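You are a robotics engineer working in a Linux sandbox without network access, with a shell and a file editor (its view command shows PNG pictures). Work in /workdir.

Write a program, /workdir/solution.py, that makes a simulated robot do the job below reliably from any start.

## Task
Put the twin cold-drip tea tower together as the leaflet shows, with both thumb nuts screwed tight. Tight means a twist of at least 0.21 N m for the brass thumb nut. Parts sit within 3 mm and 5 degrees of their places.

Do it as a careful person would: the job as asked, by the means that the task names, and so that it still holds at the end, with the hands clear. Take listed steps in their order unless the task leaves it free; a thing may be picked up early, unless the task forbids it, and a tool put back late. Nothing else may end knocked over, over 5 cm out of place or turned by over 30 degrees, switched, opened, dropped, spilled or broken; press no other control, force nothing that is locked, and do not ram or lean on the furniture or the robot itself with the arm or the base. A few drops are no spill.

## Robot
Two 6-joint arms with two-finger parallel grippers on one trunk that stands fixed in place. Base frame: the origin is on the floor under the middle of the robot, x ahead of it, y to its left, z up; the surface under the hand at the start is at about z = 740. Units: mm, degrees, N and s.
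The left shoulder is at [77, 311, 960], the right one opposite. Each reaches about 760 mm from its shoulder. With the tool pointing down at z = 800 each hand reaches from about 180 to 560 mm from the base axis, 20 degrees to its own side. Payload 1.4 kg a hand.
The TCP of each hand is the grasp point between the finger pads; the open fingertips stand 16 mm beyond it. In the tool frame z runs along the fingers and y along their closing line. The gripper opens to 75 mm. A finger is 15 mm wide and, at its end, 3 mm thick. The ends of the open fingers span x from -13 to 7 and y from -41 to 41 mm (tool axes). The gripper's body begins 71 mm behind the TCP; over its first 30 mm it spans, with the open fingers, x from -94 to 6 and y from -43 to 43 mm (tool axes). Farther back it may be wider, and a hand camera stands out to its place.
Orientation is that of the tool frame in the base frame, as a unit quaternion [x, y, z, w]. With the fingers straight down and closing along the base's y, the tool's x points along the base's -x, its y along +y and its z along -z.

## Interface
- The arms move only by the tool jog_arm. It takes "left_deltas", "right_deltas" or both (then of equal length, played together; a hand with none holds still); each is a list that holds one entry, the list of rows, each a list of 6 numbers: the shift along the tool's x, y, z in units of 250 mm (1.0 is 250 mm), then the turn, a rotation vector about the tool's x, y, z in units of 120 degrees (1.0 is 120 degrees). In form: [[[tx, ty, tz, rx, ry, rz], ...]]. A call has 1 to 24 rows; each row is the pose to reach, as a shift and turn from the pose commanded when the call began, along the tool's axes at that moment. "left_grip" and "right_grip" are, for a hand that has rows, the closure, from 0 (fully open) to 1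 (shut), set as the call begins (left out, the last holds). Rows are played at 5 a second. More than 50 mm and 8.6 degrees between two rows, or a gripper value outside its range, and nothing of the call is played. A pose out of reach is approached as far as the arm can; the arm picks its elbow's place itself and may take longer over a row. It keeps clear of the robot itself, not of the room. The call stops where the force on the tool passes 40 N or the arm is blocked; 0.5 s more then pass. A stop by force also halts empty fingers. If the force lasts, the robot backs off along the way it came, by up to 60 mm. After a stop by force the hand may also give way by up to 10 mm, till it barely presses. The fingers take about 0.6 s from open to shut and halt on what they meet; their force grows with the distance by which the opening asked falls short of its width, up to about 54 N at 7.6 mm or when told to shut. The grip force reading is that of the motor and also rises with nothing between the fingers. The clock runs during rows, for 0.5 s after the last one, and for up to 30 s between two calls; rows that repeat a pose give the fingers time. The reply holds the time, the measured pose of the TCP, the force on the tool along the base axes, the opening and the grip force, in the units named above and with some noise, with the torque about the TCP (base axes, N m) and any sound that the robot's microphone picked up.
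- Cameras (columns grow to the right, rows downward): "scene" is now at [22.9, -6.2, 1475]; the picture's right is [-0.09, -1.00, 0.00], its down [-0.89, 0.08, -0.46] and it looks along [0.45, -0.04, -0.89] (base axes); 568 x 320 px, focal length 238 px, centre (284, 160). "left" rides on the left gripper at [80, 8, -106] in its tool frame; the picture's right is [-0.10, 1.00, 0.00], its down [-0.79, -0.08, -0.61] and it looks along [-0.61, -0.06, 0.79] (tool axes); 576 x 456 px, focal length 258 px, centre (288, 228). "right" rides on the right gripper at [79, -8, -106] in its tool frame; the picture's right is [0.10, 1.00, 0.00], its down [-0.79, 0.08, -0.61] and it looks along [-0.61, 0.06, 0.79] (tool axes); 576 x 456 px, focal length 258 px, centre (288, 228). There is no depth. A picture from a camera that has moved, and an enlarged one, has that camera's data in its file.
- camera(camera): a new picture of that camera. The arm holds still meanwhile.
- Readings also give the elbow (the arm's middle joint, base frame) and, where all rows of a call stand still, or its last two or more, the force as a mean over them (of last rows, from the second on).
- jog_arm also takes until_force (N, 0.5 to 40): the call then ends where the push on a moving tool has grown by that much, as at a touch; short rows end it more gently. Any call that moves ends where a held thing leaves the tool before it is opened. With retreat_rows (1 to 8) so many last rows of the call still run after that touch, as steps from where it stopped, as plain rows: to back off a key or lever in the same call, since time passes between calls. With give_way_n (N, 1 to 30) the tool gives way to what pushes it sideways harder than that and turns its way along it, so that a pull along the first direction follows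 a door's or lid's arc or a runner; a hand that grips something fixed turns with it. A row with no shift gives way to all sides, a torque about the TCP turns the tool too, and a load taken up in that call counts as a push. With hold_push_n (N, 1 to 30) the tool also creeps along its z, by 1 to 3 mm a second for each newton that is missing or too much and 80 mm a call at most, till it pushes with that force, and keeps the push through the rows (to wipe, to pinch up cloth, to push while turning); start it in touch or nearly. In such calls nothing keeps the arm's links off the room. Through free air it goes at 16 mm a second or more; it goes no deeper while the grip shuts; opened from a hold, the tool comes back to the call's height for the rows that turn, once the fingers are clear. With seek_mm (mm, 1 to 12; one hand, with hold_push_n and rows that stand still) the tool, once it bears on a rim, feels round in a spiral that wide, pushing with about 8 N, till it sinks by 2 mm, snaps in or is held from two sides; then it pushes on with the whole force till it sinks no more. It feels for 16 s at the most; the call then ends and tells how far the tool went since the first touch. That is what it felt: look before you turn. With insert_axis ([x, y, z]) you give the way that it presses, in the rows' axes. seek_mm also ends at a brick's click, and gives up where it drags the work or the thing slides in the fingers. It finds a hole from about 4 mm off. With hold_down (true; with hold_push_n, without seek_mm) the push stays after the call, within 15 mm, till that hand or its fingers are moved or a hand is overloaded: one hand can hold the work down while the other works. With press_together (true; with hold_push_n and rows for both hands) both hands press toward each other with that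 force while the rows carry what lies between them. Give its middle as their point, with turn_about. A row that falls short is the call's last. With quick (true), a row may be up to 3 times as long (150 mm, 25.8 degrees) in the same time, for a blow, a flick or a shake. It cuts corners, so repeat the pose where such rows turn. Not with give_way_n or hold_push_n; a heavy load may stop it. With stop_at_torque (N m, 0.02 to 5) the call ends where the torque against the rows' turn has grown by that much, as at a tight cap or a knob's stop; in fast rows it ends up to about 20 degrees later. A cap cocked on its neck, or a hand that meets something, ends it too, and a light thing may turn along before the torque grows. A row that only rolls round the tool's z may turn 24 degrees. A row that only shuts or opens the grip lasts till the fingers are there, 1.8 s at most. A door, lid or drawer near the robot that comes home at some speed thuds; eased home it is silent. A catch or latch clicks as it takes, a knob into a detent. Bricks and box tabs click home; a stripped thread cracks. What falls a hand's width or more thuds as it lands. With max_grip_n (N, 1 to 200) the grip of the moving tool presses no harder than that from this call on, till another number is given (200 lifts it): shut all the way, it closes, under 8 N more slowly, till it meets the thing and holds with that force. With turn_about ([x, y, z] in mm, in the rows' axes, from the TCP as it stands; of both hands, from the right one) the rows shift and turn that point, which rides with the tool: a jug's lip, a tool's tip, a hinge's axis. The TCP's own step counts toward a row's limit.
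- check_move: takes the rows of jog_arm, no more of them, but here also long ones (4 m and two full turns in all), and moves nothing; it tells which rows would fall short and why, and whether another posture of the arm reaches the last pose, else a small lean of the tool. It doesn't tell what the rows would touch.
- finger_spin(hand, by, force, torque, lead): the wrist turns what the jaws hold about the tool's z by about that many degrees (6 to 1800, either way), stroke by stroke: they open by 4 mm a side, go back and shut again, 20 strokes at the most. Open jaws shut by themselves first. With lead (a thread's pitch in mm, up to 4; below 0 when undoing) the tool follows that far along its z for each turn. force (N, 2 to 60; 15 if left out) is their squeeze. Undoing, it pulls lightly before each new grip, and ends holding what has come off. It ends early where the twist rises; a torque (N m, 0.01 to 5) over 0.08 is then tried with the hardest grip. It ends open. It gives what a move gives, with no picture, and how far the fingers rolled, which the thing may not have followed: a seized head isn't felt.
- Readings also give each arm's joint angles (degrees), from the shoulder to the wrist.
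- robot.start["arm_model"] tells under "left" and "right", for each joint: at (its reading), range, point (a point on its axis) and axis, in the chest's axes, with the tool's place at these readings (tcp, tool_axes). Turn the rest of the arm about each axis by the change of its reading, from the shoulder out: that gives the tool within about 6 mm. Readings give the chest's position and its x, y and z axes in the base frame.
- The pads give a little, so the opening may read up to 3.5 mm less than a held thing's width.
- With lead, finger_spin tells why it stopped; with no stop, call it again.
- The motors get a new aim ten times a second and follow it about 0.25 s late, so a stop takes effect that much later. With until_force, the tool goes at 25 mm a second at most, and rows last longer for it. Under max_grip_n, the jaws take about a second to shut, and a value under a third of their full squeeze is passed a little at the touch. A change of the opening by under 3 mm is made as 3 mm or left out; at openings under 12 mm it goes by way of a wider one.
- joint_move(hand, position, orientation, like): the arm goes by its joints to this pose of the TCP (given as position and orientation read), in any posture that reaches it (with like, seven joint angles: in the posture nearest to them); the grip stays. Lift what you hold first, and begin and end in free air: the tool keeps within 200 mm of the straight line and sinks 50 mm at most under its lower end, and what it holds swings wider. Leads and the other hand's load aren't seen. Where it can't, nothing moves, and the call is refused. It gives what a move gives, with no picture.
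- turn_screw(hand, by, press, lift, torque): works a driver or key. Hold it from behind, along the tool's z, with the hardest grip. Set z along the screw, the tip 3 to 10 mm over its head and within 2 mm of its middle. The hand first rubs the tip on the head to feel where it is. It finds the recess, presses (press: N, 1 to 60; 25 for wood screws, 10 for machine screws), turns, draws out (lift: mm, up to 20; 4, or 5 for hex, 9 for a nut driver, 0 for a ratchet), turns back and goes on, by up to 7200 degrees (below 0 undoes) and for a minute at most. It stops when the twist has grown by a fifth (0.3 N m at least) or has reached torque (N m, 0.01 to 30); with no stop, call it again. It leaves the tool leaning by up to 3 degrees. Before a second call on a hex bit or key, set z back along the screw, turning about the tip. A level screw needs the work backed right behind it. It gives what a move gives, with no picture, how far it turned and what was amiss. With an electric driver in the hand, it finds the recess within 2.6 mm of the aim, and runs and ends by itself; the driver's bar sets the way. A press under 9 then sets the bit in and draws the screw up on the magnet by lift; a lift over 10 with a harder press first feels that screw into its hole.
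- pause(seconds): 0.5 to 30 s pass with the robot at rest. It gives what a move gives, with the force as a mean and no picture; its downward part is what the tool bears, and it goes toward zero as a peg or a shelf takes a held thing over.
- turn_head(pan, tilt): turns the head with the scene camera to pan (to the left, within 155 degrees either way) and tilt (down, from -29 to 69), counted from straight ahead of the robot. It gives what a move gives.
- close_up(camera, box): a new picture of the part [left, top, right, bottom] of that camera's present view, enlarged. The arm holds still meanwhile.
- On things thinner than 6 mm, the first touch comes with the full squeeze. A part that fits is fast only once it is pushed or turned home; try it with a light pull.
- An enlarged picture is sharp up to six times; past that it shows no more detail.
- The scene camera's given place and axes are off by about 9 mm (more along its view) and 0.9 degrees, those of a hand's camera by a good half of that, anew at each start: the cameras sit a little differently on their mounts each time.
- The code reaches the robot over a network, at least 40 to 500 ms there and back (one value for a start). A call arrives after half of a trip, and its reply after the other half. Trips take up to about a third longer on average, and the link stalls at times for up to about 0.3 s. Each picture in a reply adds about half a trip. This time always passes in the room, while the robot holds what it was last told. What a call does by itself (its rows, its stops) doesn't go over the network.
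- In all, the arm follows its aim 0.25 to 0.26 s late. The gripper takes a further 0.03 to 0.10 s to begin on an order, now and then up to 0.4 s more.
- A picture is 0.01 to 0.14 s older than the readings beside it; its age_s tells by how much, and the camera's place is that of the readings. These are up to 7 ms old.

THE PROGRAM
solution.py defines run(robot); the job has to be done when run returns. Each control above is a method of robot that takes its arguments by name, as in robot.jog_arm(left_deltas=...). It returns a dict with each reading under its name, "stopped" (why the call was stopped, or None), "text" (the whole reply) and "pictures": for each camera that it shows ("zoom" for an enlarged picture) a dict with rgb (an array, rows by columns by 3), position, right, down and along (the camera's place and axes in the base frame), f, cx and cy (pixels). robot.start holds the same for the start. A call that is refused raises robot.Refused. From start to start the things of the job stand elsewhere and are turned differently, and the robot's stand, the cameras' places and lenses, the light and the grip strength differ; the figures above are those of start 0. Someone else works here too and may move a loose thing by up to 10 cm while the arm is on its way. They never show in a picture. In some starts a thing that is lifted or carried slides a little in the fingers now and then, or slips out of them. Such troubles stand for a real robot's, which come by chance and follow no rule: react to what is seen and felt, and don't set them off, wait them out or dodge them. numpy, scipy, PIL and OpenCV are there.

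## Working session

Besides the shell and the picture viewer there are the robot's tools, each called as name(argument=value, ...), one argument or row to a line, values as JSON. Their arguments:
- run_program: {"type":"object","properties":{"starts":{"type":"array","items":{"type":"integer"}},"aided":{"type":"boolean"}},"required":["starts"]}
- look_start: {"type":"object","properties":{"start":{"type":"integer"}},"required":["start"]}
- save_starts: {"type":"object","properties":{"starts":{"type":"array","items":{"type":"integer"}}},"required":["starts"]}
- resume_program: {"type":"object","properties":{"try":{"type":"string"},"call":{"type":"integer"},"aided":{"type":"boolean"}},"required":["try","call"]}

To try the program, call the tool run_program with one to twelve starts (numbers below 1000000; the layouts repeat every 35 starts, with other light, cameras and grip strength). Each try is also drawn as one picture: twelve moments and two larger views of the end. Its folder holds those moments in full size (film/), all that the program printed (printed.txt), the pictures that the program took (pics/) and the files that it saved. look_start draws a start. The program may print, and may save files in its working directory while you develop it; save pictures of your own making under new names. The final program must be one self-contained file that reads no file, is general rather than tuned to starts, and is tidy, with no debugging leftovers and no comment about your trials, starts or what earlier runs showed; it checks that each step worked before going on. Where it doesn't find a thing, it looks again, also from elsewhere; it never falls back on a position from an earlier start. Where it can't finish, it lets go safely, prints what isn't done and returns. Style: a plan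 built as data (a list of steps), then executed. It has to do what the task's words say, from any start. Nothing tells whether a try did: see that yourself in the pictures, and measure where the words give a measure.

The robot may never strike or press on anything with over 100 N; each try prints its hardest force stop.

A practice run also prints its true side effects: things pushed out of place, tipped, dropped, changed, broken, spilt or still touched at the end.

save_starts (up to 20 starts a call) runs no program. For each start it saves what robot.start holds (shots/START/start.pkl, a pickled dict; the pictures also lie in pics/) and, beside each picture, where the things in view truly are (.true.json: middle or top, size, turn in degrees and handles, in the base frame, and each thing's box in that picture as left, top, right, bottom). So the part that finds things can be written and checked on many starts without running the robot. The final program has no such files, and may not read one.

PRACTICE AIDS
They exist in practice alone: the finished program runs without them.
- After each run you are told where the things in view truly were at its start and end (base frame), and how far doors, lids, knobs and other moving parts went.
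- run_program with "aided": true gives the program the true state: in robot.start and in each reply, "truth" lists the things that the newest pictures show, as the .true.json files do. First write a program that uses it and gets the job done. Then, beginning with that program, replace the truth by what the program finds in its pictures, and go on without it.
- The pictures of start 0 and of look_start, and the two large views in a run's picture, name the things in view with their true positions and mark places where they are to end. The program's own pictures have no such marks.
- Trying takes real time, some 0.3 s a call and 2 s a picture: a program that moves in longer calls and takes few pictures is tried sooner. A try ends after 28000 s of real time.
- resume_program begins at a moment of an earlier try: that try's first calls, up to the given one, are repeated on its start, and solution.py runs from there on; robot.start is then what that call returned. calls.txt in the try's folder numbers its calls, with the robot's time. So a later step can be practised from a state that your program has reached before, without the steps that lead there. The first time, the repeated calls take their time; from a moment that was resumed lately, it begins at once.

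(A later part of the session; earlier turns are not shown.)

```bash
cd /workdir && cat src/80_skills.py
```

```text
# ---------------------------------------------------------------------------- taking and leaving parts

LIGHT_GRIP, FULL_GRIP = 12, 200


def confirm(rig, hand, part):
    """Measures a resting part from close by, and forgets it if it is not there."""
    points = part.centre() + 1.25 * (part.corners() - part.centre())
    fit, sightings = locate(rig, [rig.look(eye, points, 20 if eye else 8) for eye in (hand, None)], part, (3, 12),
                            either_way=not standing(part.T) and part.kind not in REVERSIBLE)
    TRACE(fit, "confirm")
    if not fit or not sightings[0].used:
        forget(rig, part)
        rig.refuted.append((part.kind, part.centre()))
        raise Trouble(f"the {part.kind} is not where it was")
    fit.polish()
    NOTE("confirmed", twist_of(inverse(part.T) @ fit.pose(fit.anchor(part))))
    fit.commit()


def squared(grip, kind):
    """A grip as the flat fingers leave it: the part's axis lies midway between them."""
    axis = grip[:3, 2] * (1, 0, 1)
    turn = turn_onto(grip[:3, 1], np.array([0, np.sign(grip[1, 1]), 0])) if kind == "shelf" else turn_onto(grip[:3, 2], axis)
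    grip = pose(turn) @ grip
    return moved(grip, (0, -grip[1, 3], 0))


def approach(rig, hand, part, T, back, opening):
    """Goes near a resting part, measures it, and comes from behind to a tool pose that is given in the part's frame."""
    believed = part.T
    rig.travel(rig.other(hand), PARKED)
    rig.travel(hand, hand.angles_for(moved(believed @ T, STANDOFF * back + 4 * UP)), opening)
    confirm(rig, hand, part)
    if np.linalg.norm(part.T[:3, 3] - believed[:3, 3]) > 10 or angle_between(part.T[:3, 2], believed[:3, 2]) > 15 * DEG:
        raise Trouble(f"the {part.kind} has moved")
    rig.glide(hand, moved(part.T @ T, 35 * back + 3 * UP), 15)
    rig.settle(hand, moved(part.T @ T, 22 * back + 2 * UP), back, 1.3)
    rig.glide(hand, part.T @ T, 5)
    NOTE("at grasp", twist_of(inverse(part.T @ T) @ hand.tool()))


def draw_out(rig, part):
    """Draws a shelf that lies too close to the robot's deck out into the open."""
    if part.kind != "shelf" or part.centre()[0] > 270:
        raise Trouble(f"no hand can take the {part.kind} to its place")
    hand, T, back, pull = plan_drag(rig, part)
    approach(rig, hand, part, inverse(part.T) @ T, back, 0)
    hand.bias = np.zeros(6)
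    rig.glide(hand, moved(hand.wanted(), pull), 4)
    part.T = moved(part.T, pull - 11 * unit(pull))
    rig.glide(hand, moved(hand.wanted(), 25 * UP - 4 * unit(pull)), 6)
    back_off(rig, hand)
    confirm(rig, hand, part)


def take(rig, part, grasp):
    """Goes to a part, measures it, and shuts the fingers on it."""
    hand, opening, part.T = grasp.hand, opening_for(grasp.hold), grasp.source
    NOTE("grasp", hand.name, grasp.merit, grasp.ease, part.T[:3, 3], grasp.hold, float(np.degrees(np.arctan2(np.hypot(*grasp.pick[:2, 2]), -grasp.pick[2, 2]))), grasp.pick[:3, 3], grasp.target[:3, 3])
    approach(rig, hand, part, grasp.pick, grasp.back, opening)
    rig.set_opening(hand, 0, max_grip_n=FULL_GRIP)
    NOTE("shut", twist_of(inverse(part.T @ grasp.pick) @ hand.tool()), hand.width)
    width = hand.width
    if abs(width - grasp.hold.width) > 5:
        rig.set_opening(hand, opening)
        rig.glide(hand, moved(part.T @ grasp.pick, STANDOFF * grasp.back + 4 * UP))
        forget(rig, part)
        rig.refuted += [(part.kind, part.centre())] * int(width < EMPTY)
        raise Trouble(f"the fingers missed the {part.kind}")
    part.T = part.T @ grasp.pick @ inverse(grasp.place)
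    hand.held, hand.grip, hand.bias = part, squared(inverse(hand.tool()) @ part.T, part.kind), hand.aim - hand.q
    hand.origin = None if in_caddy(caddy_of(rig), part) else part.T


def raise_hand(rig, hand, height):
    rig.glide(hand, moved(hand.wanted(), height * UP), 8)


def check_grip(rig, hand, nearby=np.zeros((0, 3))):
    """Looks at the held part and at points around it. Gives the fit that tells how it lies in the fingers, and the views.

    A part that is all but hidden is taken to lie as it did."""
    views = [rig.look(eye, np.vstack([hand.held.corners(), nearby]), 14 if eye else 8) for eye in (hand, None)]
    fit, sightings = locate(rig, views, hand.held, (2, 7, 16))
    if not fit and max(s.count for s in sightings) > 20:
        KEEP_VIEW(rig, views[0], "lost")
        raise Trouble(f"the {hand.held.kind} cannot be made out between the fingers")
    return fit or Fit(rig), views


def back_off(rig, hand, without=None):
    """Draws the free hand back the way that has most room."""
    obstacles = [thing for thing in rig.things if thing is not without]
    eases, ways = ease_of_leaving(rig, hand, hand.tool()[None], hand.width, obstacles)
    hand.bias = np.zeros(6)
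    rig.glide(hand, moved(hand.tool(), (STANDOFF if eases[0] > -3 else 30) * ways[0] + 4 * UP), 9)


def let_go(rig, hand):
    """Takes the strain off a part that rests, opens the fingers and draws the hand back."""
    part, hand.held = hand.held, None
    rig.play(hand, np.array([hand.q, hand.q]))
    rig.set_opening(hand, min(FULL_WIDTH, hand.width + 14))
    back_off(rig, hand, part)


def put_down(rig, hand, T):
    """Carries the held part to a pose on the table and leaves it there."""
    part = hand.held
    rig.travel(hand, hand.angles_for(moved(T, 35 * UP) @ inverse(hand.grip)))
    check_grip(rig, hand)[0].commit()
    rig.settle(hand, moved(T, 9 * UP) @ inverse(hand.grip), UP, 1.5, apply(hand.grip, key_points(part.kind)))
    rig.glide(hand, moved(T, -4 * UP) @ inverse(hand.grip), 2)
    part.T = pose(T[:3, :3], (*part.T[:2, 3], T[2, 3]))
    NOTE("put down", twist_of(inverse(T) @ hand.tool() @ hand.grip))
    let_go(rig, hand)


def set_aside(rig, hand):
    """Puts the held part down wherever its grip allows, upright if it can be, or else back where it was."""
    part = hand.held
    rig.lost.add(part.kind)
    obstacles, sides = [thing for thing in rig.things if thing is not part], spin(2, np.arange(0, 360, 15) * DEG)
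    for lying in [False] * (part.kind != "needle") + [True] * (part.kind != "shelf"):
        places = (free_places(rig, part, lying)[:600:3, None] @ (sides[::12] if part.kind == "shelf" else sides)).reshape(-1, 4, 4)
        places = places[np.abs((places @ inverse(hand.grip))[:, 2, 1]) < 0.15]
        places = places[np.sort(rig.random.permutation(len(places))[:1200])]
        eases = ease_of_visit(rig, hand, places @ inverse(hand.grip), 40, hand.width, hand.width + 14, obstacles)[0]
        if len(places) and eases.max() > 0:
            return put_down(rig, hand, places[np.minimum(eases, 8).argmax()])
    if hand.origin is None:
        raise Trouble(f"there is no place to put the {part.kind} down")
    put_down(rig, hand, hand.origin)


# ---------------------------------------------------------------------------- seating parts

class Rubbing(NamedTuple):
    radii: tuple      # at which the spiral begins and ends
    force: float
    depth: float      # how far below where the part hangs the spiral is aimed


SEEKING = Rubbing((1.5, 4.5), 1.5, 1), Rubbing((4.5, 8), 1.5, 1)
EASING = Rubbing((1.5, 2.5), 2.5, 6), Rubbing((3, 4.5), 2.5, 6)
# Where a part is tried, in mm from its seat toward the hand and across; the soft arm lets it slide away from the hand as it bears.
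AIMS = (0.6, 0), (0.6, 1.5), (0.6, -1.5), (2.2, 0), (-1, 0), (0.6, 0)


def place_of(rig, step):
    return rig.base.T @ shift(step.x, 0, step.z)


def built(rig, kind, step):
    """The part of a kind on the tower that is nearest to a step's place."""
    return min((t for t in rig.tower() if t.kind == kind), key=lambda t: np.linalg.norm(t.seat[:3, 3] - (step.x, 0, step.z)))


def seat_of(rig, step):
    """Where the step's part has to enter, given where the part that takes it has come to be."""
    host, mouth = built(rig, step.host, step), np.array([step.x, 0, step.entry])
    off = apply(host.T @ inverse(host.seat), mouth) - apply(rig.base.T, mouth)
    return moved(place_of(rig, step), off * (1, 1, 0))


def rise_of(step):
    """How far over its seat a part is brought."""
    return step.entry - step.z + 17


def key_points(kind):
    """The points of a part that have to be in line as it enters."""
    if kind == "shelf":
        return np.array([(-ROD_X, 0, 0), (ROD_X, 0, 0), (0, 60, 0)])
    return np.array([(0, 0, 0), (0, 0, 50)])


def offsets(part, seat):
    """How far to the side of a seat a part is, and how far above it its highest entering point."""
    points = apply(inverse(seat) @ part.T, key_points(part.kind)[:2 if part.kind == "shelf" else 1])
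    return np.hypot(np.abs(points[:, 0]) - ROD_X * (part.kind == "shelf"), points[:, 1]).max(), points[:, 2].max()


def entered(part, seat, step):
    aside, height = offsets(part, seat)
    return aside < 7 and height < step.entry - step.z - 2.5


def sight(rig, hand, step):
    """Measures the held part against the tower. Gives the step from true poses to the arm's own reckoning."""
    part, host = hand.held, built(rig, step.host, step)
    mouth = np.array([step.x, 0, min(step.entry - 20, part.T[2, 3] - TABLE)])
    fit, views = check_grip(rig, hand, apply(rig.base.T, around(mouth, 45)))
    tower = [fit.spot_tower(view, {host} - {rig.base}, least=0.4) for view in views]
    for view in views * (host is not rig.base):
        fit.spot(view, host, least=0.4)
    fit.polish()
    TRACE(fit, "sight")
    if not any(s.used for s in tower) and max(s.count for s in tower) > 150:
        raise Trouble("the tower is not where it was")
    NOTE("doubt", [fit.doubt(fit.place(part, views[0]), p, fit.anchor(host)) for p in key_points(part.kind)], "grip change", twist_of(fit.pose(fit.anchor(part)) @ inverse(hand.grip)))
    fit.commit()
    if part.kind == "spacer":
        fit.trim_head()
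    NOTE("head", float(twist_of(rig.head_error)[3] / DEG), float(rig.head_swing[3] / DEG))
    return hand.tool() @ inverse(fit.pose(fit.tool(hand, views[0])))


def line_up(rig, hand, step, aim):
    """Brings the held part to hover over its seat, shifted by the aim, and gives that pose of the seat in the arm's own reckoning."""
    points, manner = key_points(step.kind), MANNERS[step.kind]
    seat = moved(sight(rig, hand, step) @ seat_of(rig, step), aim)
    for _ in range(3):
        hover = moved(seat, (step.entry - step.z + manner.hover) * UP)
        rig.settle(hand, hover @ inverse(hand.grip), UP, 0.8 * manner.play, apply(hand.grip, points))
        seat = moved(sight(rig, hand, step) @ seat_of(rig, step), aim)
        NOTE("hover", *(offsets(hand.held, seat) - np.array([0, step.entry - step.z])), twist_of(inverse(seat) @ hand.held.T))
        if offsets(hand.held, seat)[0] < 1.3 * manner.play and angle_between(hand.held.T[:3, 2], UP) < 2.5 * DEG:
            break
    return seat


def rub(rig, hand, T, rubbing):
    """Presses down at a pose and circles about it in a widening spiral."""
    rows = np.arange(20)
    reach, turn = np.interp(rows, (1, 4, 15, 18), (0, *rubbing.radii, 0)), rows + rig.random.uniform(0, 2 * np.pi)
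    q = hand.angles_for(moved(T, np.c_[reach * np.cos(turn), reach * np.sin(turn), 0 * rows]))
    rig.play(hand, q + hand.bias + hand.strain(q, -rubbing.force * UP) * np.interp(rows, (-1, 2, 16, 19), (0, 1, 1, 0))[:, None])


def lower(rig, hand, seat, goal, enough, pace, rubbings):
    """Lowers the held part toward a height over its seat, rubbing it about where it hangs. True once it is low enough."""
    for rubbing in (*rubbings, None):
        rig.glide(hand, moved(seat, goal * UP) @ inverse(hand.grip), pace)
        aside, height = offsets(hand.held, seat)
        NOTE("lower", goal, enough, "height", height, twist_of(inverse(seat) @ hand.held.T), FORCE(hand))
        if height < enough or not rubbing:
            return height < enough and aside < 9
        rub(rig, hand, moved(seat, max(goal, height - rubbing.depth) * UP) @ inverse(hand.grip), rubbing)


def withdraw(rig, hand, seat, step):
    """Lifts the held part off its seat, level and in short stages. False if it hangs fast there."""
    aside, height = offsets(hand.held, seat)
    for goal in np.arange(height + 6, rise_of(step), 7) if aside < 15 else []:
        rig.glide(hand, moved(seat, goal * UP) @ inverse(hand.grip), 4)
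        if offsets(hand.held, seat)[1] < goal - 11:
            return False
    return True


def enter(rig, hand, step):
    """Lines the held part up and gets its lower end into or onto what takes it. Gives the arm's reckoning there."""
    depth, back = step.entry - step.z, unit(-hand.tool()[:3, 2] * (1, 1, 0))
    for aim in np.array(AIMS) @ [back, np.cross(UP, back)]:
        lower(rig, hand, line_up(rig, hand, step, aim), max(depth - 7, 0), depth - 2.5, 2, SEEKING)
        reckoning = sight(rig, hand, step)
        seat = reckoning @ seat_of(rig, step)
        NOTE("entered?", offsets(hand.held, seat), depth)
        if entered(hand.held, seat, step):
            return reckoning
        if not withdraw(rig, hand, seat, step):
            break
    raise Trouble(f"the {step.kind} does not enter")


def bring_home(rig, hand, step, reckoning):
    """Carries the entered part down to its seat, and pushes it toward the middle of its place."""
    for _ in range(4):
        place = reckoning @ place_of(rig, step)
        aside, height = offsets(hand.held, place)
        NOTE("home?", aside, height)
        if height > 2.5:
            for goal in [*np.arange(height - 15, 8, -50), 0]:
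                if not lower(rig, hand, place, goal, goal + 9 if goal else 3.5, 6 if goal else 4, EASING):
                    break
        elif aside > 1.4 and step.kind != "nut":
            goal = hand.angles_for(moved(hand.tool(), (place[:3, 3] - hand.held.T[:3, 3]) * (1, 1, 0)))
            rig.play(hand, np.array([goal + share * LAG * np.tanh((goal - hand.q) / (0.1 * DEG)) for share in (0, 0.4, 0.7, 0.7)]))
        else:
            return
        reckoning = sight(rig, hand, step)
        if not entered(hand.held, reckoning @ seat_of(rig, step), step) and step.entry - step.z > 8:
            raise Trouble(f"the {step.kind} has come out again")


def check_seat(rig, views, part, step):
    """Whether a part sits in its place, by the views and if need be by another look. If so, it now belongs to the tower."""
    for look in range(3):
        if look or len(views) < 2:
            views = views + look_closely(rig, part.corners()[::5], 60 + np.ptp(part.corners()[:, :2], axis=0).max() / 4, 0)
        part.seat = shift(step.x, 0, step.z)
        fit, _ = locate(rig, views, part, (3, 10), True)
        TRACE(fit, "seated")
        if fit:
            fit.polish()
            fit.commit()
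            aside, height = offsets(part, place_of(rig, step))
            if part.kind != "shelf":
                aside = np.hypot(*apply(inverse(place_of(rig, step)), part.centre())[:2])
            NOTE("seated", aside, height, twist_of(inverse(place_of(rig, step)) @ part.T))
            if (aside < (2.4 if rig.variety < 3 else 3.3) and height < (5 if part.kind == "nut" else 2.5)
                    and angle_between(part.T[:3, 2], UP) < 3.5 * DEG):
                part.seat = part.seat @ spin(2, heading(part.T) - heading(rig.base.T))
                return True
        part.seat = None
    if not fit:
        forget(rig, part)
    return False


def surroundings(part):
    return np.vstack([part.corners(), around(part.T[:3, 3], 45)])


def fit_part(rig, step):
    """Fetches a part of the step's kind and seats it. One that is already at the seat comes first."""
    parts = [thing for thing in rig.loose() if thing.kind == step.kind]
    for part in parts:
        off = apply(inverse(place_of(rig, step)), part.centre())
        if np.hypot(*off[:2]) < 30 and off[2] > 0:
            if check_seat(rig, [rig.look(None, surroundings(part))], part, step):
                return
            parts = [part] * (part in rig.things)
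    if not parts:
        raise Trouble(f"no {step.kind} is to be found")
    for _ in range(6):
        seat = seat_of(rig, step)
        option = plan_transfer(rig, parts, seat, rise_of(step))
        if not (option and option.ease > 0) and make_room(rig, parts, step):
            continue
        if not option:
            draw_out(rig, max(parts, key=lambda thing: thing.centre()[0]))
            continue
        part, grasp, hand, parts = option.part, option.grasp, option.grasp.hand, [option.part]
        take(rig, part, grasp)
        if entered(part, seat, step):
            reckoning = sight(rig, hand, step)
            break
        raise_hand(rig, hand, MANNERS[step.kind].lift)
        if grasp.target is seat:
            if not follow_tower(rig, rig.look(None, tower_corners(rig), 30)):
                raise Trouble("the tower is not where it was")
            rig.travel(hand, hand.angles_for(moved(seat_of(rig, step), rise_of(step) * UP) @ inverse(hand.grip)))
            reckoning = enter(rig, hand, step)
            break
        put_down(rig, hand, grasp.target)
    else:
        raise Trouble(f"the {step.kind} cannot be held so that it goes into place")
    bring_home(rig, hand, step, reckoning)
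    let_go(rig, hand)
    part.T = seat_of(rig, step)
    if not check_seat(rig, [rig.look(eye, surroundings(part)) for eye in (hand, None)], part, step):
        raise Trouble(f"the {step.kind} is not seated")


# ---------------------------------------------------------------------------- screwing the nuts

THREAD, NUT_OPENING = 1.25, 48.0
TIGHT = 0.3           # N m; the 0.21 that is asked for, and a margin for the arm's reckoning


def gauge(rig, hand, nut):
    """The nut's height over its seat, and the step from true poses to the arm's own reckoning."""
    view = rig.look(hand, surroundings(nut))
    fit, _ = locate(rig, [view], nut, (3, 12), True)
    TRACE(fit, "gauge")
    if not fit:
        raise Trouble("the nut is not to be seen on its rod")
    fit.polish()
    fit.commit()
    return offsets(nut, rig.base.T @ nut.seat)[1], hand.tool() @ inverse(fit.pose(fit.tool(hand, view)))


def stroke(rig, hand, tools, height, press=0.0, **options):
    """Grips the nut, turns it through the tool poses, lets go and comes back. True if the twist stopped the turn."""
    turned, rows = np.array([twist_of(T @ inverse(tools[0]))[5] for T in tools]), np.arange(len(tools))
    q = hand.angles_for(moved(tools, np.outer(np.maximum(height + THREAD * turned / (2 * np.pi), 0), UP)))
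    pressing, stop = hand.strain(q, -press * UP) * np.clip(np.minimum(rows, rows[::-1]) / 2, 0, 1)[:, None], None
    try:
        rig.play(hand, np.vstack([q[[0] * 4], q + pressing]), 0, **options)
    except Blocked as blocked:
        stop = blocked
    NOTE("stroke", str(stop), MOMENT(hand), FORCE(hand), hand.width, float(np.degrees(twist_of(hand.tool() @ inverse(tools[0]))[5])))
    gripped, back = 25 < hand.width < 33, q[np.abs(q - hand.q).max(1).argmin()::-max(1, int(ROW_TURN / abs(turned[1])))]
    if stop:
        rig.set_opening(hand, NUT_OPENING)
    rig.play(hand, np.vstack([[hand.aim] * 3, back, q[:1]]), NUT_OPENING)
    if not gripped:
        raise Trouble("the fingers missed the nut")
    if stop and "stop_at_torque" not in options:
        raise stop
    return "torque" in str(stop)


def screw_tight(rig, step):
    """Runs a nut down its rod with a light grip, then twists it with the full grip till it resists twice in a row."""
    nut = built(rig, "nut", step)
    nut.seat = shift(step.x, 0, step.z)
    hand, tools, way = plan_stroke(rig, nut, NUT_OPENING)
    NOTE("stroke plan", hand.name, STROKE_STEP * (len(tools) - 1), float(np.degrees(np.arccos(-tools[0][2, 2]))))
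    rig.travel(rig.other(hand), PARKED)
    rig.travel(hand, hand.angles_for(moved(tools[0], STANDOFF * way + 10 * UP)), NUT_OPENING)
    height, reckoning = gauge(rig, hand, nut)
    rig.glide(hand, reckoning @ moved(tools[0], height * UP), 6)
    fall, idle = THREAD * STROKE_STEP * (len(tools) - 1) / 360, 0
    for _ in range(40):
        before, (height, reckoning) = height, gauge(rig, hand, nut)
        idle = idle + 1 if before - height < 0.5 * fall else 0
        NOTE("nut height", height, idle)
        if idle > 5:
            raise Trouble("the nut does not go down its thread")
        last = height < 1 or height < 2 and idle > 1
        for count in range(int((max(height, 0) + 0.3) / fall) + 1 if last else int(np.clip((height - 0.6) / fall, 1, 3))):
            stroke(rig, hand, reckoning @ tools, height - count * fall, min(idle, 3.0) + 0.5 * bool(idle), max_grip_n=LIGHT_GRIP)
        if last:
            break
    stops = []
    slow = rig.base.T @ nut.seat @ spin(2, -np.arange(20) * 1.25 * DEG) @ inverse(rig.base.T @ nut.seat) @ tools[0]
    while stops[-2:] != [True, True] and len(stops) < 14:
        rig.set_opening(hand, 0, max_grip_n=FULL_GRIP)
        stops.append(stroke(rig, hand, reckoning @ slow, 0, stop_at_torque=TIGHT))
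    height, _ = gauge(rig, hand, nut)
    NOTE("nut end", height, str(stops))
    back_off(rig, hand, nut)
    if stops[-2:] != [True, True] or height > 1.5:
        raise Trouble("the nut is not tight")
```

```bash
cd /workdir && cat src/50_rig.py
```

```text
# ---------------------------------------------------------------------------- hands and cameras

FULL_WIDTH, EMPTY = 75.0, 5.0
PARKED = np.array([-100, -10, 105, 80, 90, 0]) * DEG
ROW_SHIFT, ROW_TURN = 44.0, 7.8 * DEG
LAG = np.array([0.2, 0.3, 0.4, 0.45, 0.15, 0.25]) * DEG
MOST_BIAS = np.array([0.9, 1.3, 1.3, 3, 2, 3]) * DEG


class Trouble(Exception):
    """Something did not work as meant."""


class Blocked(Trouble):
    """A move was stopped."""


def camera_pose(picture):
    u, _, v = np.linalg.svd(np.transpose([picture["right"], picture["down"], picture["along"]]))
    return pose(u @ v, picture["position"])


class Hand(Linkage):
    """One arm: what its motors read, what they were last told, and what it holds."""

    def __init__(self, name, start):
        super().__init__(1 if name == "left" else -1)
        self.name, self.q, self.aim, self.drift = name, None, None, 0
        self.held, self.grip, self.origin = None, None, None
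        self.note(start)
        self.aim, self.bias, self.in_step = self.q, np.zeros(6), False
        self.lens, self.eye_error = start["pictures"][name], np.eye(4)
        self.mount = inverse(self.forward(self.q)) @ camera_pose(self.lens)
        self.body, self.fingers = hand_shape(self.side), [finger_shape(side) for side in SIDES]
        self.finger_skins = [finger.skin(8) for finger in self.fingers]
        self.skins = [(link, shape.skin(32), 14) for link, shape in LINK_SHAPES.items()] + [(6, self.body.skin(15), 4)]

    def note(self, reply):
        T = pose(Rotation.from_quat(reply[self.name + "_orientation"]).as_matrix(), reply[self.name + "_position"])
        q = self.backward(T)
        if np.isnan(q).any():
            q = np.delete(reply[self.name + "_joint angles"], 2) * DEG
        if self.q is not None and abs(q[0] - self.q[0]) > 0.06 * DEG:
            self.drift = np.sign(self.aim[0] - q[0])
        self.q, self.width = q, reply[self.name + "_width"]

    def tool(self):
        return self.true_frames(self.q, self.drift)[6]

    def wanted(self):
        """The pose that the arm was last meant to take; its aim lies beyond that by the bias."""
        return self.true_frames(self.aim - self.bias)[6]

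    def efforts(self, way):
        """How many rows' worth each step between the postures is."""
        poses = self.forward(way)
        steps = inverse(poses[:-1]) @ poses[1:]
        return np.max([np.linalg.norm(steps[:, :3, 3], axis=1) / ROW_SHIFT, Rotation.from_matrix(steps[:, :3, :3]).magnitude() / ROW_TURN,
                       np.abs(np.diff(way, axis=0)).max(1) / (12 * DEG)], 0)

    def eye(self):
        return self.tool() @ self.mount @ self.eye_error

    def parts(self):
        frames = self.true_frames(self.q, self.drift)
        return ([Thing(shape, frames[link]) for link, shape in LINK_SHAPES.items()] + [Thing(self.body, frames[6])]
                + [Thing(finger, frames[6] @ shift(0, side * self.width / 2, 0)) for side, finger in zip(SIDES, self.fingers)])

    def load(self):
        return apply(self.grip, self.held.shape.skin(12)) if self.held else None

    def points(self, q, width, load=None):
        """Points on the arm's surface at each posture, and the extra room that each is to be given."""
        frames = self.true_frames(q).astype(np.float32)
        skins = self.skins + [(6, skin + (0, side * width / 2, 0), 0) for side, skin in zip(SIDES, self.finger_skins)]
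        if load is not None:
            skins = skins + [(6, load, 0)]
        points = np.concatenate([apply(frames[:, link], skin).astype(np.float32) for link, skin, _ in skins], 1)
        return points, np.concatenate([np.full(len(skin), room, np.float32) for _, skin, room in skins])


def clearance(points, extra, things, enough, floor=-np.inf):
    """For each set of points, its least distance from the things and the floor, up to what is enough."""
    gaps = np.minimum(points[..., 2] - floor - extra, enough)
    flat, flat_gaps, flat_extra = points.reshape(-1, 3), gaps.reshape(-1), np.tile(extra, len(points))
    x, y, z = np.ascontiguousarray(flat.T)
    for thing in things:
        corners = thing.corners()
        low, high = corners.min(0) - enough - 14, corners.max(0) + enough + 14
        near = np.flatnonzero((z < high[2]) & (y > low[1]) & (y < high[1]) & (x > low[0]) & (x < high[0]))
        if len(near):
            planes, local = thing.planes().astype(np.float32), flat[near].T
            depth = np.min([(solid[:, :3] @ local + solid[:, 3:]).max(0) for solid in planes], 0)
            flat_gaps[near] = np.minimum(flat_gaps[near], depth - flat_extra[near])
    return gaps.min(1)


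class Rig:
    """The robot's controls, in calibrated terms, and the things known to be around it."""

    def __init__(self, robot):
        self.robot, self.things, self.fences, self.base, self.map = robot, [], [], None, None
        self.lost, self.refuted, self.leads, self.caddy_load = set(), [], [], []
        self.random, self.variety = np.random.default_rng(0), 0.0
        self.hands = [Hand(name, robot.start) for name in ("left", "right")]
        self.head_lens, self.head_error, self.head_swing = robot.start["pictures"]["scene"], np.eye(4), np.zeros(6)

    def call(self, control, **arguments):
        try:
            reply = getattr(self.robot, control)(**arguments)
        except self.robot.Refused as refusal:
            raise Trouble(f"{control} was refused: {refusal}") from None
        if "left_position" in reply:
            for hand in self.hands:
                hand.note(reply)
                if hand.held:
                    hand.held.T = hand.tool() @ hand.grip
        return reply

    def play(self, hand, postures, opening=None, **options):
        """Plays one row for each posture. The opening, in mm, is set as the first row begins."""
        if np.isnan(postures).any():
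            raise Trouble(f"a move is out of the {hand.name} arm's reach")
        if not hand.in_step and np.any(postures != hand.aim):
            self.catch_up(hand)
        way = np.vstack([hand.aim, postures])
        postures = np.vstack([np.linspace(a, b, int(0.93 * effort) + 2)[1:] for a, b, effort in zip(way, way[1:], hand.efforts(way))])
        for first in range(0, len(postures), 24):
            part = np.array(postures[first:first + 24])
            steps = inverse(hand.forward(hand.aim)) @ hand.forward(part)
            rows = np.c_[steps[:, :3, 3] / 250, Rotation.from_matrix(steps[:, :3, :3]).as_rotvec() / (120 * DEG)]
            if opening is not None:
                options[hand.name + "_grip"] = float(np.clip(1 - opening / FULL_WIDTH, 0, 1))
            before, hand.aim = hand.aim, part[-1]
            try:
                reply = self.call("jog_arm", **{hand.name + "_deltas": [rows.tolist()]}, **options)
            except Trouble:
                hand.aim = before
                raise
            if reply["stopped"] or "out of reach" in reply["text"] or np.abs(hand.aim - hand.q).max() > 12 * DEG:
                hand.aim, hand.in_step = hand.q, False
                raise Blocked(reply["stopped"] or f"the {hand.name} arm fell short")
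            if hand.held and hand.width < EMPTY:
                raise Trouble(f"the {hand.held.kind} has slipped out of the fingers")
        return reply

    def catch_up(self, hand):
        """Makes the arm's present pose its aim, which is unknown at the start and after a stop. If refused, it is tried again later."""
        T = hand.forward(hand.q)
        hand.aim, hand.bias = hand.q, np.zeros(6)
        with contextlib.suppress(Trouble):
            self.call("joint_move", hand=hand.name, position=T[:3, 3].tolist(),
                      orientation=Rotation.from_matrix(T[:3, :3]).as_quat().tolist(), like=np.insert(hand.q / DEG, 2, 0).tolist())
            hand.in_step = True

    def rows_along(self, hand, way):
        """Postures for rows that follow a dense way and ease off at both of its ends."""
        effort = np.r_[0, np.cumsum(hand.efforts(way) + 1e-9)]
        count = int(effort[-1]) + 3
        speeds = np.minimum(1, 0.35 * np.minimum(np.arange(count) + 1, count - np.arange(count)))
        marks = np.cumsum(speeds) / speeds.sum() * effort[-1]
        return np.transpose([np.interp(marks, effort, angles) for angles in way.T])

    def swing(self, hand, corners, opening=None):
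        """Moves through the postures, straight in joint angles."""
        corners = [hand.aim] + list(corners)
        legs = [self.rows_along(hand, np.linspace(a, b, 30)) for a, b in zip(corners, corners[1:])]
        return self.play(hand, np.vstack(legs), opening)

    def other(self, hand):
        return self.hands[hand is self.hands[0]]

    def holder(self, thing):
        return next((hand for hand in self.hands if hand.held is thing), None)

    def tower(self):
        return [thing for thing in self.things if thing.seat is not None]

    def loose(self):
        return [thing for thing in self.things if thing.seat is None]

    def obstacles(self, hand):
        return [thing for thing in self.things if thing is not hand.held] + self.fences + self.other(hand).parts()

    def room(self, hand, q, width, obstacles, load=None, enough=30):
        """Clearance at each posture; far below zero beyond the joints' range. Gaps to the arm's own body count double."""
        gaps, good = np.full(len(q), -99.0), np.flatnonzero(leeway(q) > 0)
        upper_arm, wrist = Thing(LINK_SHAPES[1], np.eye(4)), len(hand.skins[0][1]) + len(hand.skins[1][1])
        for first in range(0, len(good), 200):
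            chunk = good[first:first + 200]
            points, extra = hand.points(q[chunk], width, load)
            from_shoulder = apply(inverse(hand.true_frames(q[chunk])[:, 1]).astype(np.float32), points[:, wrist:])
            gaps[chunk] = np.min([clearance(points, extra, obstacles, enough, TABLE),
                                  2 * clearance(points[:, wrist:], extra[wrist:] + 2, [DECK, TRUNK], enough / 2),
                                  2 * clearance(from_shoulder, extra[wrist:], [upper_arm], enough / 2)], 0)
        return gaps

    def route(self, hand, goal, width, margin=30):
        """Postures that lead to the goal with room to spare; near a tight end less room will do."""
        obstacles, load = self.obstacles(hand), hand.load()
        ends = np.clip([hand.aim, goal], LIMITS[0] + 1e-3, LIMITS[1] - 1e-3)
        end_rooms, end_places = self.room(hand, ends, width, obstacles, load, margin), hand.forward(ends)[:, :3, 3]

        def free(a, b):
            way = np.linspace(a, b, int(np.abs(b - a).max() / (2 * DEG)) + 3)
            away = np.linalg.norm(hand.forward(way)[:, None, :3, 3] - end_places, axis=2)
            needed = np.minimum((end_rooms - 2 + 0.25 * np.maximum(away - 20, 0)).min(1), margin - 1)
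            return all((self.room(hand, way[k::4], width, obstacles, load, margin) >= needed[k::4]).all() for k in (2, 0, 1, 3))

        if free(*ends):
            return [goal]
        tools = hand.true_frames(ends)[:, 6]
        offsets = [[0, 0, up] - back * T[:3, 2] for T in tools for up in (0, 50, 110, 180, 260) for back in (0, 50, 110)]
        vias = np.vstack([hand.angles_for(moved(np.repeat(tools, 15, 0), offsets)),
                          ends.mean(0) + self.random.normal(size=(150, 6)) * (np.abs(ends[1] - ends[0]) / 2 + 25 * DEG), [PARKED]])
        nodes = np.vstack([ends, vias[self.room(hand, vias, width, obstacles, load, margin) >= min(margin - 1, end_rooms.min())]])
        lengths = np.abs((nodes[:, None] - nodes) * (1.3, 1.3, 1, 0.8, 0.7, 0.6)).max(2) + 0.25
        lengths[0, 1] = lengths[1, 0] = np.inf
        proven = set()
        for _ in range(250):
            before = dijkstra(lengths, indices=1, return_predecessors=True)[1]
            if before[0] < 0:
                break
            chain = [0]
            while chain[-1] != 1:
                chain.append(before[chain[-1]])
            for a, b in zip(chain, chain[1:]):
                if (a, b) not in proven and not free(nodes[a], nodes[b]):
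                    lengths[a, b] = lengths[b, a] = np.inf
                    break
                proven.add((a, b))
            else:
                return list(nodes[chain[1:-1]]) + [goal]
        if margin > 12:
            return self.route(hand, goal, width, margin / 2)
        raise Trouble(f"no free way for the {hand.name} arm")

    def travel(self, hand, goal, opening=None, margin=30):
        if np.abs(goal - hand.aim).max() > 0.1 * DEG or opening is not None:
            self.swing(hand, self.route(hand, goal, max(hand.width, opening or 0), margin), opening)
            hand.bias = np.zeros(6)

    def glide(self, hand, T, pace=10, **options):
        """Moves the tool straight to a pose by about the pace, in mm, for each row."""
        start = hand.wanted()
        twist = twist_of(inverse(start) @ T)
        count = int(max(np.linalg.norm(twist[:3]) / pace, np.linalg.norm(twist[3:]) / (0.3 * pace * DEG))) + 1
        way = hand.angles_for(np.array([blend(start, T, share) for share in np.r_[1:count + 1, count] / count]))
        if leeway(way).min() < -1:
            raise Trouble(f"a straight move is out of the {hand.name} arm's reach")
        return self.play(hand, way + hand.bias, **options)

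    def settle(self, hand, T, back, tolerance, points=((0, 0, 0),), tries=6):
        """Comes up to a pose from behind, again and again, till friction lets the tool's points stop close enough."""
        goal = hand.angles_for(T)
        away = np.clip(7 * (hand.angles_for(moved(T, 2 * back)) - goal), -5 * DEG, 5 * DEG)
        if not hand.bias.any():
            hand.bias = -LAG * np.sign(away)
        away = np.sign(away) * np.maximum(np.abs(away), 1.2 * DEG)
        for attempt in range(tries):
            self.play(hand, goal + hand.bias + np.outer([0.7, 1, 1, 0.75, 0.5, 0.3, 0.13, 0, 0], away))
            misses = apply(hand.tool(), points) - apply(T, points)
            miss = np.linalg.norm(misses - 0.7 * np.outer(misses @ back, back), axis=1).max()
            if miss < tolerance * (1 + 0.15 * attempt):
                break
            hand.bias = np.clip(hand.bias + (0.55 if attempt else 0.8) * np.clip(goal - hand.q, -DEG, DEG), -MOST_BIAS, MOST_BIAS)
            if attempt and misses.mean(0) @ back > 6:
                raise Blocked(f"something is in the {hand.name} hand's way")

    def set_opening(self, hand, opening, **options):
        self.play(hand, hand.aim[None], opening, **options)

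    def turn_head(self, pan, tilt):
        self.call("turn_head", pan=pan, tilt=tilt)
        self.head_lens = self.call("camera", camera="scene")["pictures"]["scene"]

    def eye(self, hand):
        """Pose of a hand's camera, or of the head's for no hand."""
        return hand.eye() if hand else camera_pose(self.head_lens) @ self.head_error

    def pixels(self, hand, points):
        lens, local = hand.lens if hand else self.head_lens, apply(inverse(self.eye(hand)), points)
        return local[:, :2] / np.maximum(local[:, 2:], 1) * lens["f"] + (lens["cx"], lens["cy"])

    def snap(self, hand, box):
        return self.call("close_up", camera=hand.name if hand else "scene", box=[int(v) for v in box])["pictures"]["zoom"]

    def look(self, hand, points=None, border=8):
        """A view from a hand's camera or the head's, enlarged so that the points fill it."""
        size = np.array((hand.lens if hand else self.head_lens)["rgb"].shape[1::-1])
        pixels = np.array([(0, 0), size]) if points is None else np.clip(self.pixels(hand, points), 0, size)
        span = size * np.clip(((np.ptp(pixels, axis=0) + 2 * border) / size).max(), 1 / 6, 1)
        low = np.clip((pixels.min(0) + pixels.max(0) - span) / 2, 0, size - span)
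        picture = self.snap(hand, np.r_[low, low + span].round())
        return self.view(hand, picture["rgb"], picture["f"], (picture["cx"], picture["cy"]), camera_pose(picture))

    def view(self, hand, rgb, f, centre, given, turn=np.eye(4)):
        parts = [DECK] + [part for h in self.hands for part in h.parts()]
        blockers = grown(planes_of(parts), 2 if hand else 4) @ self.eye(hand) @ turn
        view = View(rgb, f, centre, blockers[blockers[..., 3].max(1) > 0])
        view.hand, view.given, view.turn, view.stances = hand, given, turn, {h: (tuple(h.q), h.drift) for h in self.hands}
        return view


class Fit(Adjustment):
    """An adjustment whose cameras ride on the robot. Reaches tell for some things by how many mm they may be off."""

    def __init__(self, rig, reaches=(), calibrated=True):
        super().__init__()
        self.rig, self.reaches, self.jitter = rig, {rig.base: 0.25, **dict(reaches)}, (0.12 if calibrated else 0.06) * DEG
        self.tools, self.cameras, self.arms, self.anchors = {}, {}, {}, {}
        self.head = self.node(np.eye(4), np.c_[spread(0.6, 0.05), rig.head_swing] if calibrated else spread((7, 7, 11), 0.8))
        for hand in rig.hands:
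            root = self.node(hand.trunk @ hand.links[0], spread(0.3, 0.02) if calibrated else spread((12, 4, 4), (0.3, 0.7, 0)))
            eye = self.node(hand.eye_error, spread(0.35, 0.05) if calibrated else spread(2.8, 0.45))
            joints = np.full(6, 0.04) if calibrated else np.array([1.0, 0.4, 0.8, 2.8, 1.5, 1.9])
            self.arms[hand] = root, eye, self.unknowns(6), self.unknowns(6), joints * DEG, FLEX * (0 if calibrated else 0.3)

    def tool(self, hand, view):
        key = hand, view.stances[hand]
        if key not in self.tools:
            root, _, offsets, flexes, offset_sigmas, flex_sigmas = self.arms[hand]
            q, noise = np.array(key[1][0]), self.unknowns(6)
            node, torques = Node(root, inverse(hand.links[0])), hand.weight_torques(q)
            for j, step in enumerate(hand.steps(hand.true_angles(q, key[1][1]))):
                basis = np.outer(np.eye(6)[3 + AXES[j]] * hand.signs[j], [offset_sigmas[j], flex_sigmas[j] * torques[j], self.jitter])
                node = Node(node, step, np.array([offsets[j], flexes[j], noise[j]]), basis)
            self.tools[key] = Node(node, FLANGE)
        return self.tools[key]

    def camera(self, view):
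        if view not in self.cameras:
            if view.hand:
                mount = Node(self.tool(view.hand, view), inverse(view.hand.forward(np.array(view.stances[view.hand][0]))) @ view.given)
                node = under(mount, self.arms[view.hand][1])
            else:
                node = Node(None, view.given @ self.rig.head_error, self.head.columns, self.head.basis)
            self.cameras[view] = Node(node, view.turn)
        return self.cameras[view]

    def anchor(self, thing):
        """The node of a thing, with the freedom that its situation leaves it. A held thing's is in the tool frame."""
        if thing not in self.anchors:
            reach, holder, parent, T = self.reaches.get(thing, 2.0), self.rig.holder(thing), None, thing.T
            about = pose(spin(2, heading(T))[:3, :3], thing.centre())
            if holder:
                about, T, doubts = np.eye(4), holder.grip, spread((reach, 0.7, reach), (0.25 * reach, 1.2 * reach, 0.25 * reach))
            elif thing is self.rig.base:
                doubts = spread((reach, reach, 0), (0, 0, reach / 3))
            elif thing.seat is not None:
                parent, T = self.anchor(self.rig.base), inverse(self.rig.base.T) @ T
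                about, doubts = T, spread(reach / 3, reach / (10 if thing.kind == "shelf" else 3))
                if thing.kind == "nut":
                    doubts = spread((0.2, 0.2, reach / 2), 0)
            elif thing.kind == "shelf":
                doubts = spread((reach, reach, min(reach, 5)), (min(reach, 5), min(reach / 2, 3), reach / 2))
            elif thing.kind in BULKY:
                doubts = spread((reach, reach, 0), (0, 0, reach / 2))
            elif standing(T) and (T[2, 3] < TABLE + 14 or thing.kind == "nut"):
                doubts = spread((reach, reach, min(reach, 3) if thing.kind in ("tank", "chamber") else 0.5), (0.7, 0.7, 0))
            else:
                doubts = spread((reach, reach, min(reach, 2.5)), 1.5 * reach)
            self.anchors[thing] = Node(self.node(about, doubts, parent), inverse(about) @ T)
        return self.anchors[thing]

    def place(self, thing, view):
        holder = self.rig.holder(thing)
        return under(self.tool(holder, view), self.anchor(thing)) if holder else self.anchor(thing)

    def spot(self, view, thing, **options):
        others = planes_of(t for t in self.rig.things if t is not thing)
        return self.see(view, self.camera(view), self.place(thing, view), thing.shape, others, **options)

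    def spot_tower(self, view, without=(), **options):
        """Fits all that is built so far as one shape."""
        shape, built = Shape(), [thing for thing in self.rig.tower() if thing not in without]
        for thing in built:
            shape.join(thing.shape, inverse(self.rig.base.T) @ thing.T)
        others = planes_of(t for t in self.rig.things if t not in built)
        return self.see(view, self.camera(view), self.anchor(self.rig.base), shape, others, slack=0.25, **options)

    def commit(self):
        """Makes the estimate what is known of the things."""
        if self.rig.base in self.anchors:
            change = self.pose(self.anchors[self.rig.base]) @ inverse(self.rig.base.T)
            for thing in self.rig.tower():
                thing.T = change @ thing.T
        for thing, node in self.anchors.items():
            holder, thing.T = self.rig.holder(thing), self.pose(node)
            if holder:
                holder.grip, thing.T = thing.T, holder.tool() @ thing.T

    def trim_head(self):
        """Takes over what the estimate tells of the head's swing about the base, and leaves that much less doubt of it."""
        rig, k = self.rig, self.head.columns[-1]
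        rig.head_error = rig.head_error @ nudge(rig.head_swing * self.x[k])
        rig.head_swing = rig.head_swing * max(self.covariance()[k, k] ** 0.25, 0.06 * DEG / np.linalg.norm(rig.head_swing[3:]))

    def adopt(self):
        """Makes the estimate the robot's calibration."""
        self.rig.head_error = self.rig.head_error @ self.pose(self.head)
        for hand, (root, eye, offsets, flexes, offset_sigmas, flex_sigmas) in self.arms.items():
            hand.trunk, hand.eye_error = self.pose(root) @ inverse(hand.links[0]), self.pose(eye)
            hand.offsets, hand.flex = hand.offsets + offset_sigmas * self.x[offsets], hand.flex + flex_sigmas * self.x[flexes]
```

```bash
cd /workdir && cat src/90_plan.py src/40_arm.py
```

```text
# ---------------------------------------------------------------------------- the plan

class Step(NamedTuple):
    action: Callable
    kind: str = "table"
    x: float = 0.0        # where the part sits along the base
    z: float = 0.0        # the height of its lower end over the table when the step is done
    entry: float = 0.0    # the height at which its lower end first meets the tower
    host: str = "base"    # the kind of part that takes it

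    def __str__(self):
        return f"{self.action.__name__.replace('_', ' ')}: {self.kind}" + f" at {self.x:.0f} mm along, {self.z:.0f} mm up" * bool(self.z)


def foreseen(rig, step, emptied):
    """A copy of the rig with the tower as it will be at a step. If emptied, the kinds of parts used up by then are gone."""
    earlier, future = [s for s in PLAN[:PLAN.index(step)] if s.action is fit_part], copy.copy(rig)
    gone = {s.kind for s in earlier if emptied} - {step.kind}
    future.things = [t for t in rig.things if t.kind not in gone] + [Thing(SHAPES[s.kind], place_of(rig, s)) for s in earlier]
    return future


def last_step(kind):
    return next(step for step in PLAN[::-1] if step.action is fit_part and step.kind == kind)


def movable(rig):
    return [thing for thing in rig.loose() if thing.kind in MANNERS and not in_caddy(caddy_of(rig), thing)]


def move_aside(rig, part, keep_clear=()):
    """Moves a part to a place from which it can go to its seat when its turn comes. False if there is none."""
    step, lift = last_step(part.kind), MANNERS[part.kind].lift
    goal, crowded = Site(foreseen(rig, step, True), part, place_of(rig, step), rise_of(step), False), foreseen(rig, step, False)
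    crowded.things += keep_clear
    options = [option for option in halts(crowded, part, Site(rig, part, frames_of(part)[0], lift), goal) if option.ease > 0]
    if options:
        grasp = max(options, key=lambda option: option.merit).grasp
        take(rig, part, grasp)
        raise_hand(rig, grasp.hand, lift)
        put_down(rig, grasp.hand, grasp.target)
    return bool(options)


def bring_forward(rig, _):
    """Moves those parts to handier places that the tower would shut off as it grows."""
    for part in [thing for thing in movable(rig) if np.linalg.norm(thing.centre() - rig.base.centre()) < 320]:
        if Site(foreseen(rig, last_step(part.kind), True), part, frames_of(part)[0], MANNERS[part.kind].lift).scope() < 40:
            move_aside(rig, part)


def make_room(rig, parts, step):
    """Moves a loose part away that keeps the hands from bringing one of the parts to the step's seat. False if none does."""
    ends = np.array([thing.centre() for thing in parts] + [place_of(rig, step)[:3, 3]])
    for blocker in sorted(set(movable(rig)) - set(parts), key=lambda thing: np.linalg.norm(ends - thing.centre(), axis=1).min()):
        cleared = copy.copy(rig)
        cleared.things = [thing for thing in rig.things if thing is not blocker]
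        option = plan_transfer(cleared, parts, seat_of(rig, step), rise_of(step))
        if option and option.ease > 0:
            grasp = option.grasp
            NOTE("blocker", blocker.kind, blocker.centre(), option.ease)
            needed = [Thing(SWEEP, T) for T in (grasp.source @ grasp.pick, grasp.target @ grasp.place)]
            if move_aside(rig, blocker, needed + [Thing(option.part.shape, grasp.target), Thing(blocker.shape, blocker.T)]):
                return True
    return False


def pair(action, kind, x, *rest):
    return [Step(action, kind, side * x, *rest) for side in SIDES]


PLAN = [
    Step(survey),
    Step(bring_forward),
    *pair(fit_part, "spacer", ROD_X, SLAB, ROD_TOP),
    *pair(fit_part, "flask", SEAT_X, 17, SLAB),
    Step(fit_part, "shelf", 0, 122, ROD_TOP),
    *pair(fit_part, "chamber", SEAT_X, 114, 134, "shelf"),
    *pair(fit_part, "filter", SEAT_X, 139, 186, "chamber"),
    *pair(fit_part, "spacer", ROD_X, 134, ROD_TOP),
    Step(fit_part, "shelf", 0, 234, ROD_TOP),
    *pair(fit_part, "nut", ROD_X, 253.5, ROD_TOP),
    *pair(screw_tight, "nut", ROD_X, 246),
    *pair(fit_part, "tank", SEAT_X, 226, 246, "shelf"),
    *pair(fit_part, "lid", SEAT_X, 311, 318, "tank"),
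    *pair(fit_part, "needle", SEAT_X, 253, 330, "lid"),
]
ATTEMPTS = 12


def free_hands(rig, step):
    """Leaves what a hand still holds in a safe place."""
    for hand in rig.hands:
        part = hand.held
        if part:
            hand.held = None
            rig.set_opening(hand, 0)
            if hand.width < EMPTY:
                part.T = moved(part.T, (TABLE + 20 - part.centre()[2]) * UP)
                forget(rig, part)
                continue
            hand.held, hand.bias = part, np.zeros(6)
            if entered(part, seat_of(rig, step), step) or not withdraw(rig, hand, seat_of(rig, step), step):
                let_go(rig, hand)
            else:
                set_aside(rig, hand)


def carry_out(rig, step):
    """Does a step. After a mishap it frees the hands, takes stock and tries again in a somewhat different way."""
    for attempt in range(ATTEMPTS):
        rig.variety = min(1.5 * attempt, 5)
        try:
            if attempt and step.action is not survey:
                free_hands(rig, step)
                take_stock(rig, [(step.kind, place_of(rig, step))] * (step.action is fit_part))
            step.action(rig, step)
            return True
        except Trouble as trouble:
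            print(f"{step}: {trouble}")
    return False


def run(robot):
    rig = Rig(robot)
    undone = list(itertools.dropwhile(functools.partial(carry_out, rig), PLAN))
    try:
        if undone:
            free_hands(rig, undone[0])
        for hand in rig.hands:
            rig.travel(hand, PARKED)
    except Trouble as trouble:
        print(f"The hands could not be cleared: {trouble}")
    print("Not done: " + "; ".join(map(str, undone)) if undone else "The tower is built and both nuts are tight.")


# ---------------------------------------------------------------------------- the arms

LIMITS = np.array([[-148, -88, 24, -88, 6, -118], [173, 118, 175, 88, 174, 118]]) * DEG
AXES = (2, 1, 1, 1, 2, 0)
STRAIGHT = np.array([0, 0, 90, 0, 90, 0]) * DEG
FLANGE = shift(166.3, 0, -44) @ spin(1, 90 * DEG)
MASSES = np.array([0, 1.47, 0.98, 0.47, 0.4, 0.7])
MASS_CENTRES = np.array([(0, 0, 0), (0, 0, 132), (122, 0, 54), (55, 0, 0), (35, 0, 0), (80, 0, 0)])
FLEX = np.array([0, 0.04, 0.08, 0.2, 0.5, 0]) * DEG
SLOP = np.array([0, 0.05, 0, 0.08, 0.05, 0]) * DEG
STIFFNESS = np.array([80, 80, 80, 10, 10, 10.0])
PLAY = np.array([0.115, 0, 0, 0, 0, 0]) * DEG


class Linkage:
    """Kinematics of one arm as its motors count, and the calibrated way from there to the true pose."""

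    def __init__(self, side):
        self.links = pose(at=[(60, 300 * side, 960), (20, 0, 0), (0, 0, 264), (245, 0, 60), (74, 0, 0), (0, 0, 0)])
        self.side, self.signs = side, np.array([-side, 1, 1, 1, side, -side])
        self.trunk, self.offsets, self.flex = np.eye(4), np.zeros(6), FLEX.copy()

    def steps(self, q):
        angles = (q - STRAIGHT) * self.signs
        return [self.links[j] @ spin(AXES[j], angles[..., j]) for j in range(6)]

    def frames(self, q):
        """Poses of the six links and the tool."""
        return np.stack(list(itertools.accumulate(self.steps(q) + [FLANGE], np.matmul)), -3)

    def forward(self, q):
        return self.frames(q)[..., 6, :, :]

    def backward(self, T):
        """Joint angles for tool poses; not a number where a pose is out of reach."""
        wrist = (T @ inverse(FLANGE))
        x, y, z = np.moveaxis(wrist[..., :3, 3] - self.links[0, :3, 3], -1, 0)
        azimuth = np.arctan2(y, x)
        M = spin(2, -azimuth) @ wrist
        pitch = np.arctan2(-M[..., 2, 0], M[..., 0, 0])
        yaw, roll = np.arcsin(np.clip(M[..., 1, 0], -1, 1)), np.arctan2(-M[..., 1, 2], M[..., 1, 1])
        out, up = np.hypot(x, y) - 20 - 74 * np.cos(pitch), z + 74 * np.sin(pitch)
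        upper, fore, span = 264, np.hypot(245, 60), np.hypot(out, up)
        with np.errstate(invalid="ignore", divide="ignore"):
            shoulder = np.arctan2(out, up) - np.arccos((upper ** 2 + span ** 2 - fore ** 2) / (2 * upper * span))
            elbow = np.pi + np.arctan2(60, 245) - np.arccos((upper ** 2 + fore ** 2 - span ** 2) / (2 * upper * fore))
        return np.stack([-self.side * azimuth, shoulder, elbow, pitch - shoulder - elbow + np.pi / 2,
                         np.pi / 2 + self.side * yaw, -self.side * roll], -1)

    def weight_torques(self, q):
        frames = self.frames(q)[..., :6, :3, :]
        centres = (frames @ np.c_[MASS_CENTRES, np.ones(6)][..., None])[..., 0]
        beyond = np.triu(np.ones((6, 6))) * MASSES
        levers = beyond @ centres - beyond.sum(1)[:, None] * frames[..., 3]
        axes = (frames[..., :3] @ np.eye(3)[list(AXES)][..., None])[..., 0] * self.signs[:, None]
        return (axes * np.cross(levers, -9.81e-3 * UP)).sum(-1)

    def strain(self, q, force, moment=(0, 0, 0)):
        """How far the joints have to be aimed beyond their angles for the tool to exert a force and a moment (N m)."""
        frames = self.frames(q)
        axes = (frames[..., :6, :3, :3] @ np.eye(3)[list(AXES)][..., None])[..., 0] * self.signs[:, None]
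        levers = (frames[..., 6:, :3, 3] - frames[..., :6, :3, 3]) / 1000
        return (axes * (np.cross(levers, force) + moment)).sum(-1) / STIFFNESS

    def true_angles(self, q, drift=0):
        torques = self.weight_torques(q)
        return q + self.offsets + self.flex * torques + SLOP * np.tanh(torques / 0.05) - PLAY * drift

    def true_frames(self, q, drift=0):
        return self.trunk @ self.frames(self.true_angles(q, drift))

    def angles_for(self, T):
        """The motor angles that bring the tool truly to these poses."""
        wanted = self.backward(inverse(self.trunk) @ T)
        return 2 * wanted - self.offsets - self.true_angles(wanted - self.offsets)


def leeway(q):
    """Degrees to the nearest joint limit; less where the wrist comes close to the shoulder's upright axis."""
    upper, fore, last = np.moveaxis(np.cumsum(q[..., 1:4], -1), -1, 0)
    out = 20 + 264 * np.sin(upper) + 245 * np.sin(fore) - 60 * np.cos(fore) + 74 * np.sin(last)
    return np.nan_to_num(np.minimum(np.minimum(q - LIMITS[0], LIMITS[1] - q).min(-1) / DEG, (out - 70) / 3), nan=-99)


def finger_shape(side):
    """A finger in the tool frame with the gripper shut. Sections are (z, least x, most x, thickness)."""
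    sections = [(16, -9, 6, 3), (-10, -24, 5, 7), (-36, -53, 5, 16), (-54, -94, 5, 25), (-68, -94, 5, 25)]
    shape = Shape()
    for pair in zip(sections, sections[1:]):
        shape.hull(np.array([(x, side * y, z) for z, x0, x1, thick in pair for x in (x0, x1) for y in (0, thick)], float))
    return shape


def hand_shape(side):
    """The gripper's body and motor, the camera's stalk and the camera."""
    shape = Shape().box((-94, 6), (-43, 43), (-90, -68)).box((-92, -16), (-29, 29), (-165, -90))
    shape.box((-16, 72), (-12, 12), (-130, -118))
    return shape.hull(np.array([(x, side * y, z) for x, z in ((80, -104), (99, -124), (84, -138), (64, -118)) for y in (-12, 22)], float))


LINK_SHAPES = {
    1: Shape().box((-40, 40), (-45, 45), (-30, 300)),
    2: Shape().box((-35, 270), (-42, 42), (20, 98)),
    3: Shape().box((-30, 105), (-35, 35), (-35, 75)),
    4: Shape().box((-35, 40), (-32, 32), (-32, 32)),
}
DECK = Thing(Shape().box((-200, 166), (-402, 402), (850, 892)), np.eye(4))
TRUNK = Thing(Shape().box((-200, 161), (-434, 434), (788, 892)).box((-40, 40), (-40, 40), (890, 1440))
              .box((10, 110), (250, 350), (890, 1000)).box((10, 110), (-350, -250), (890, 1000)), np.eye(4))
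```

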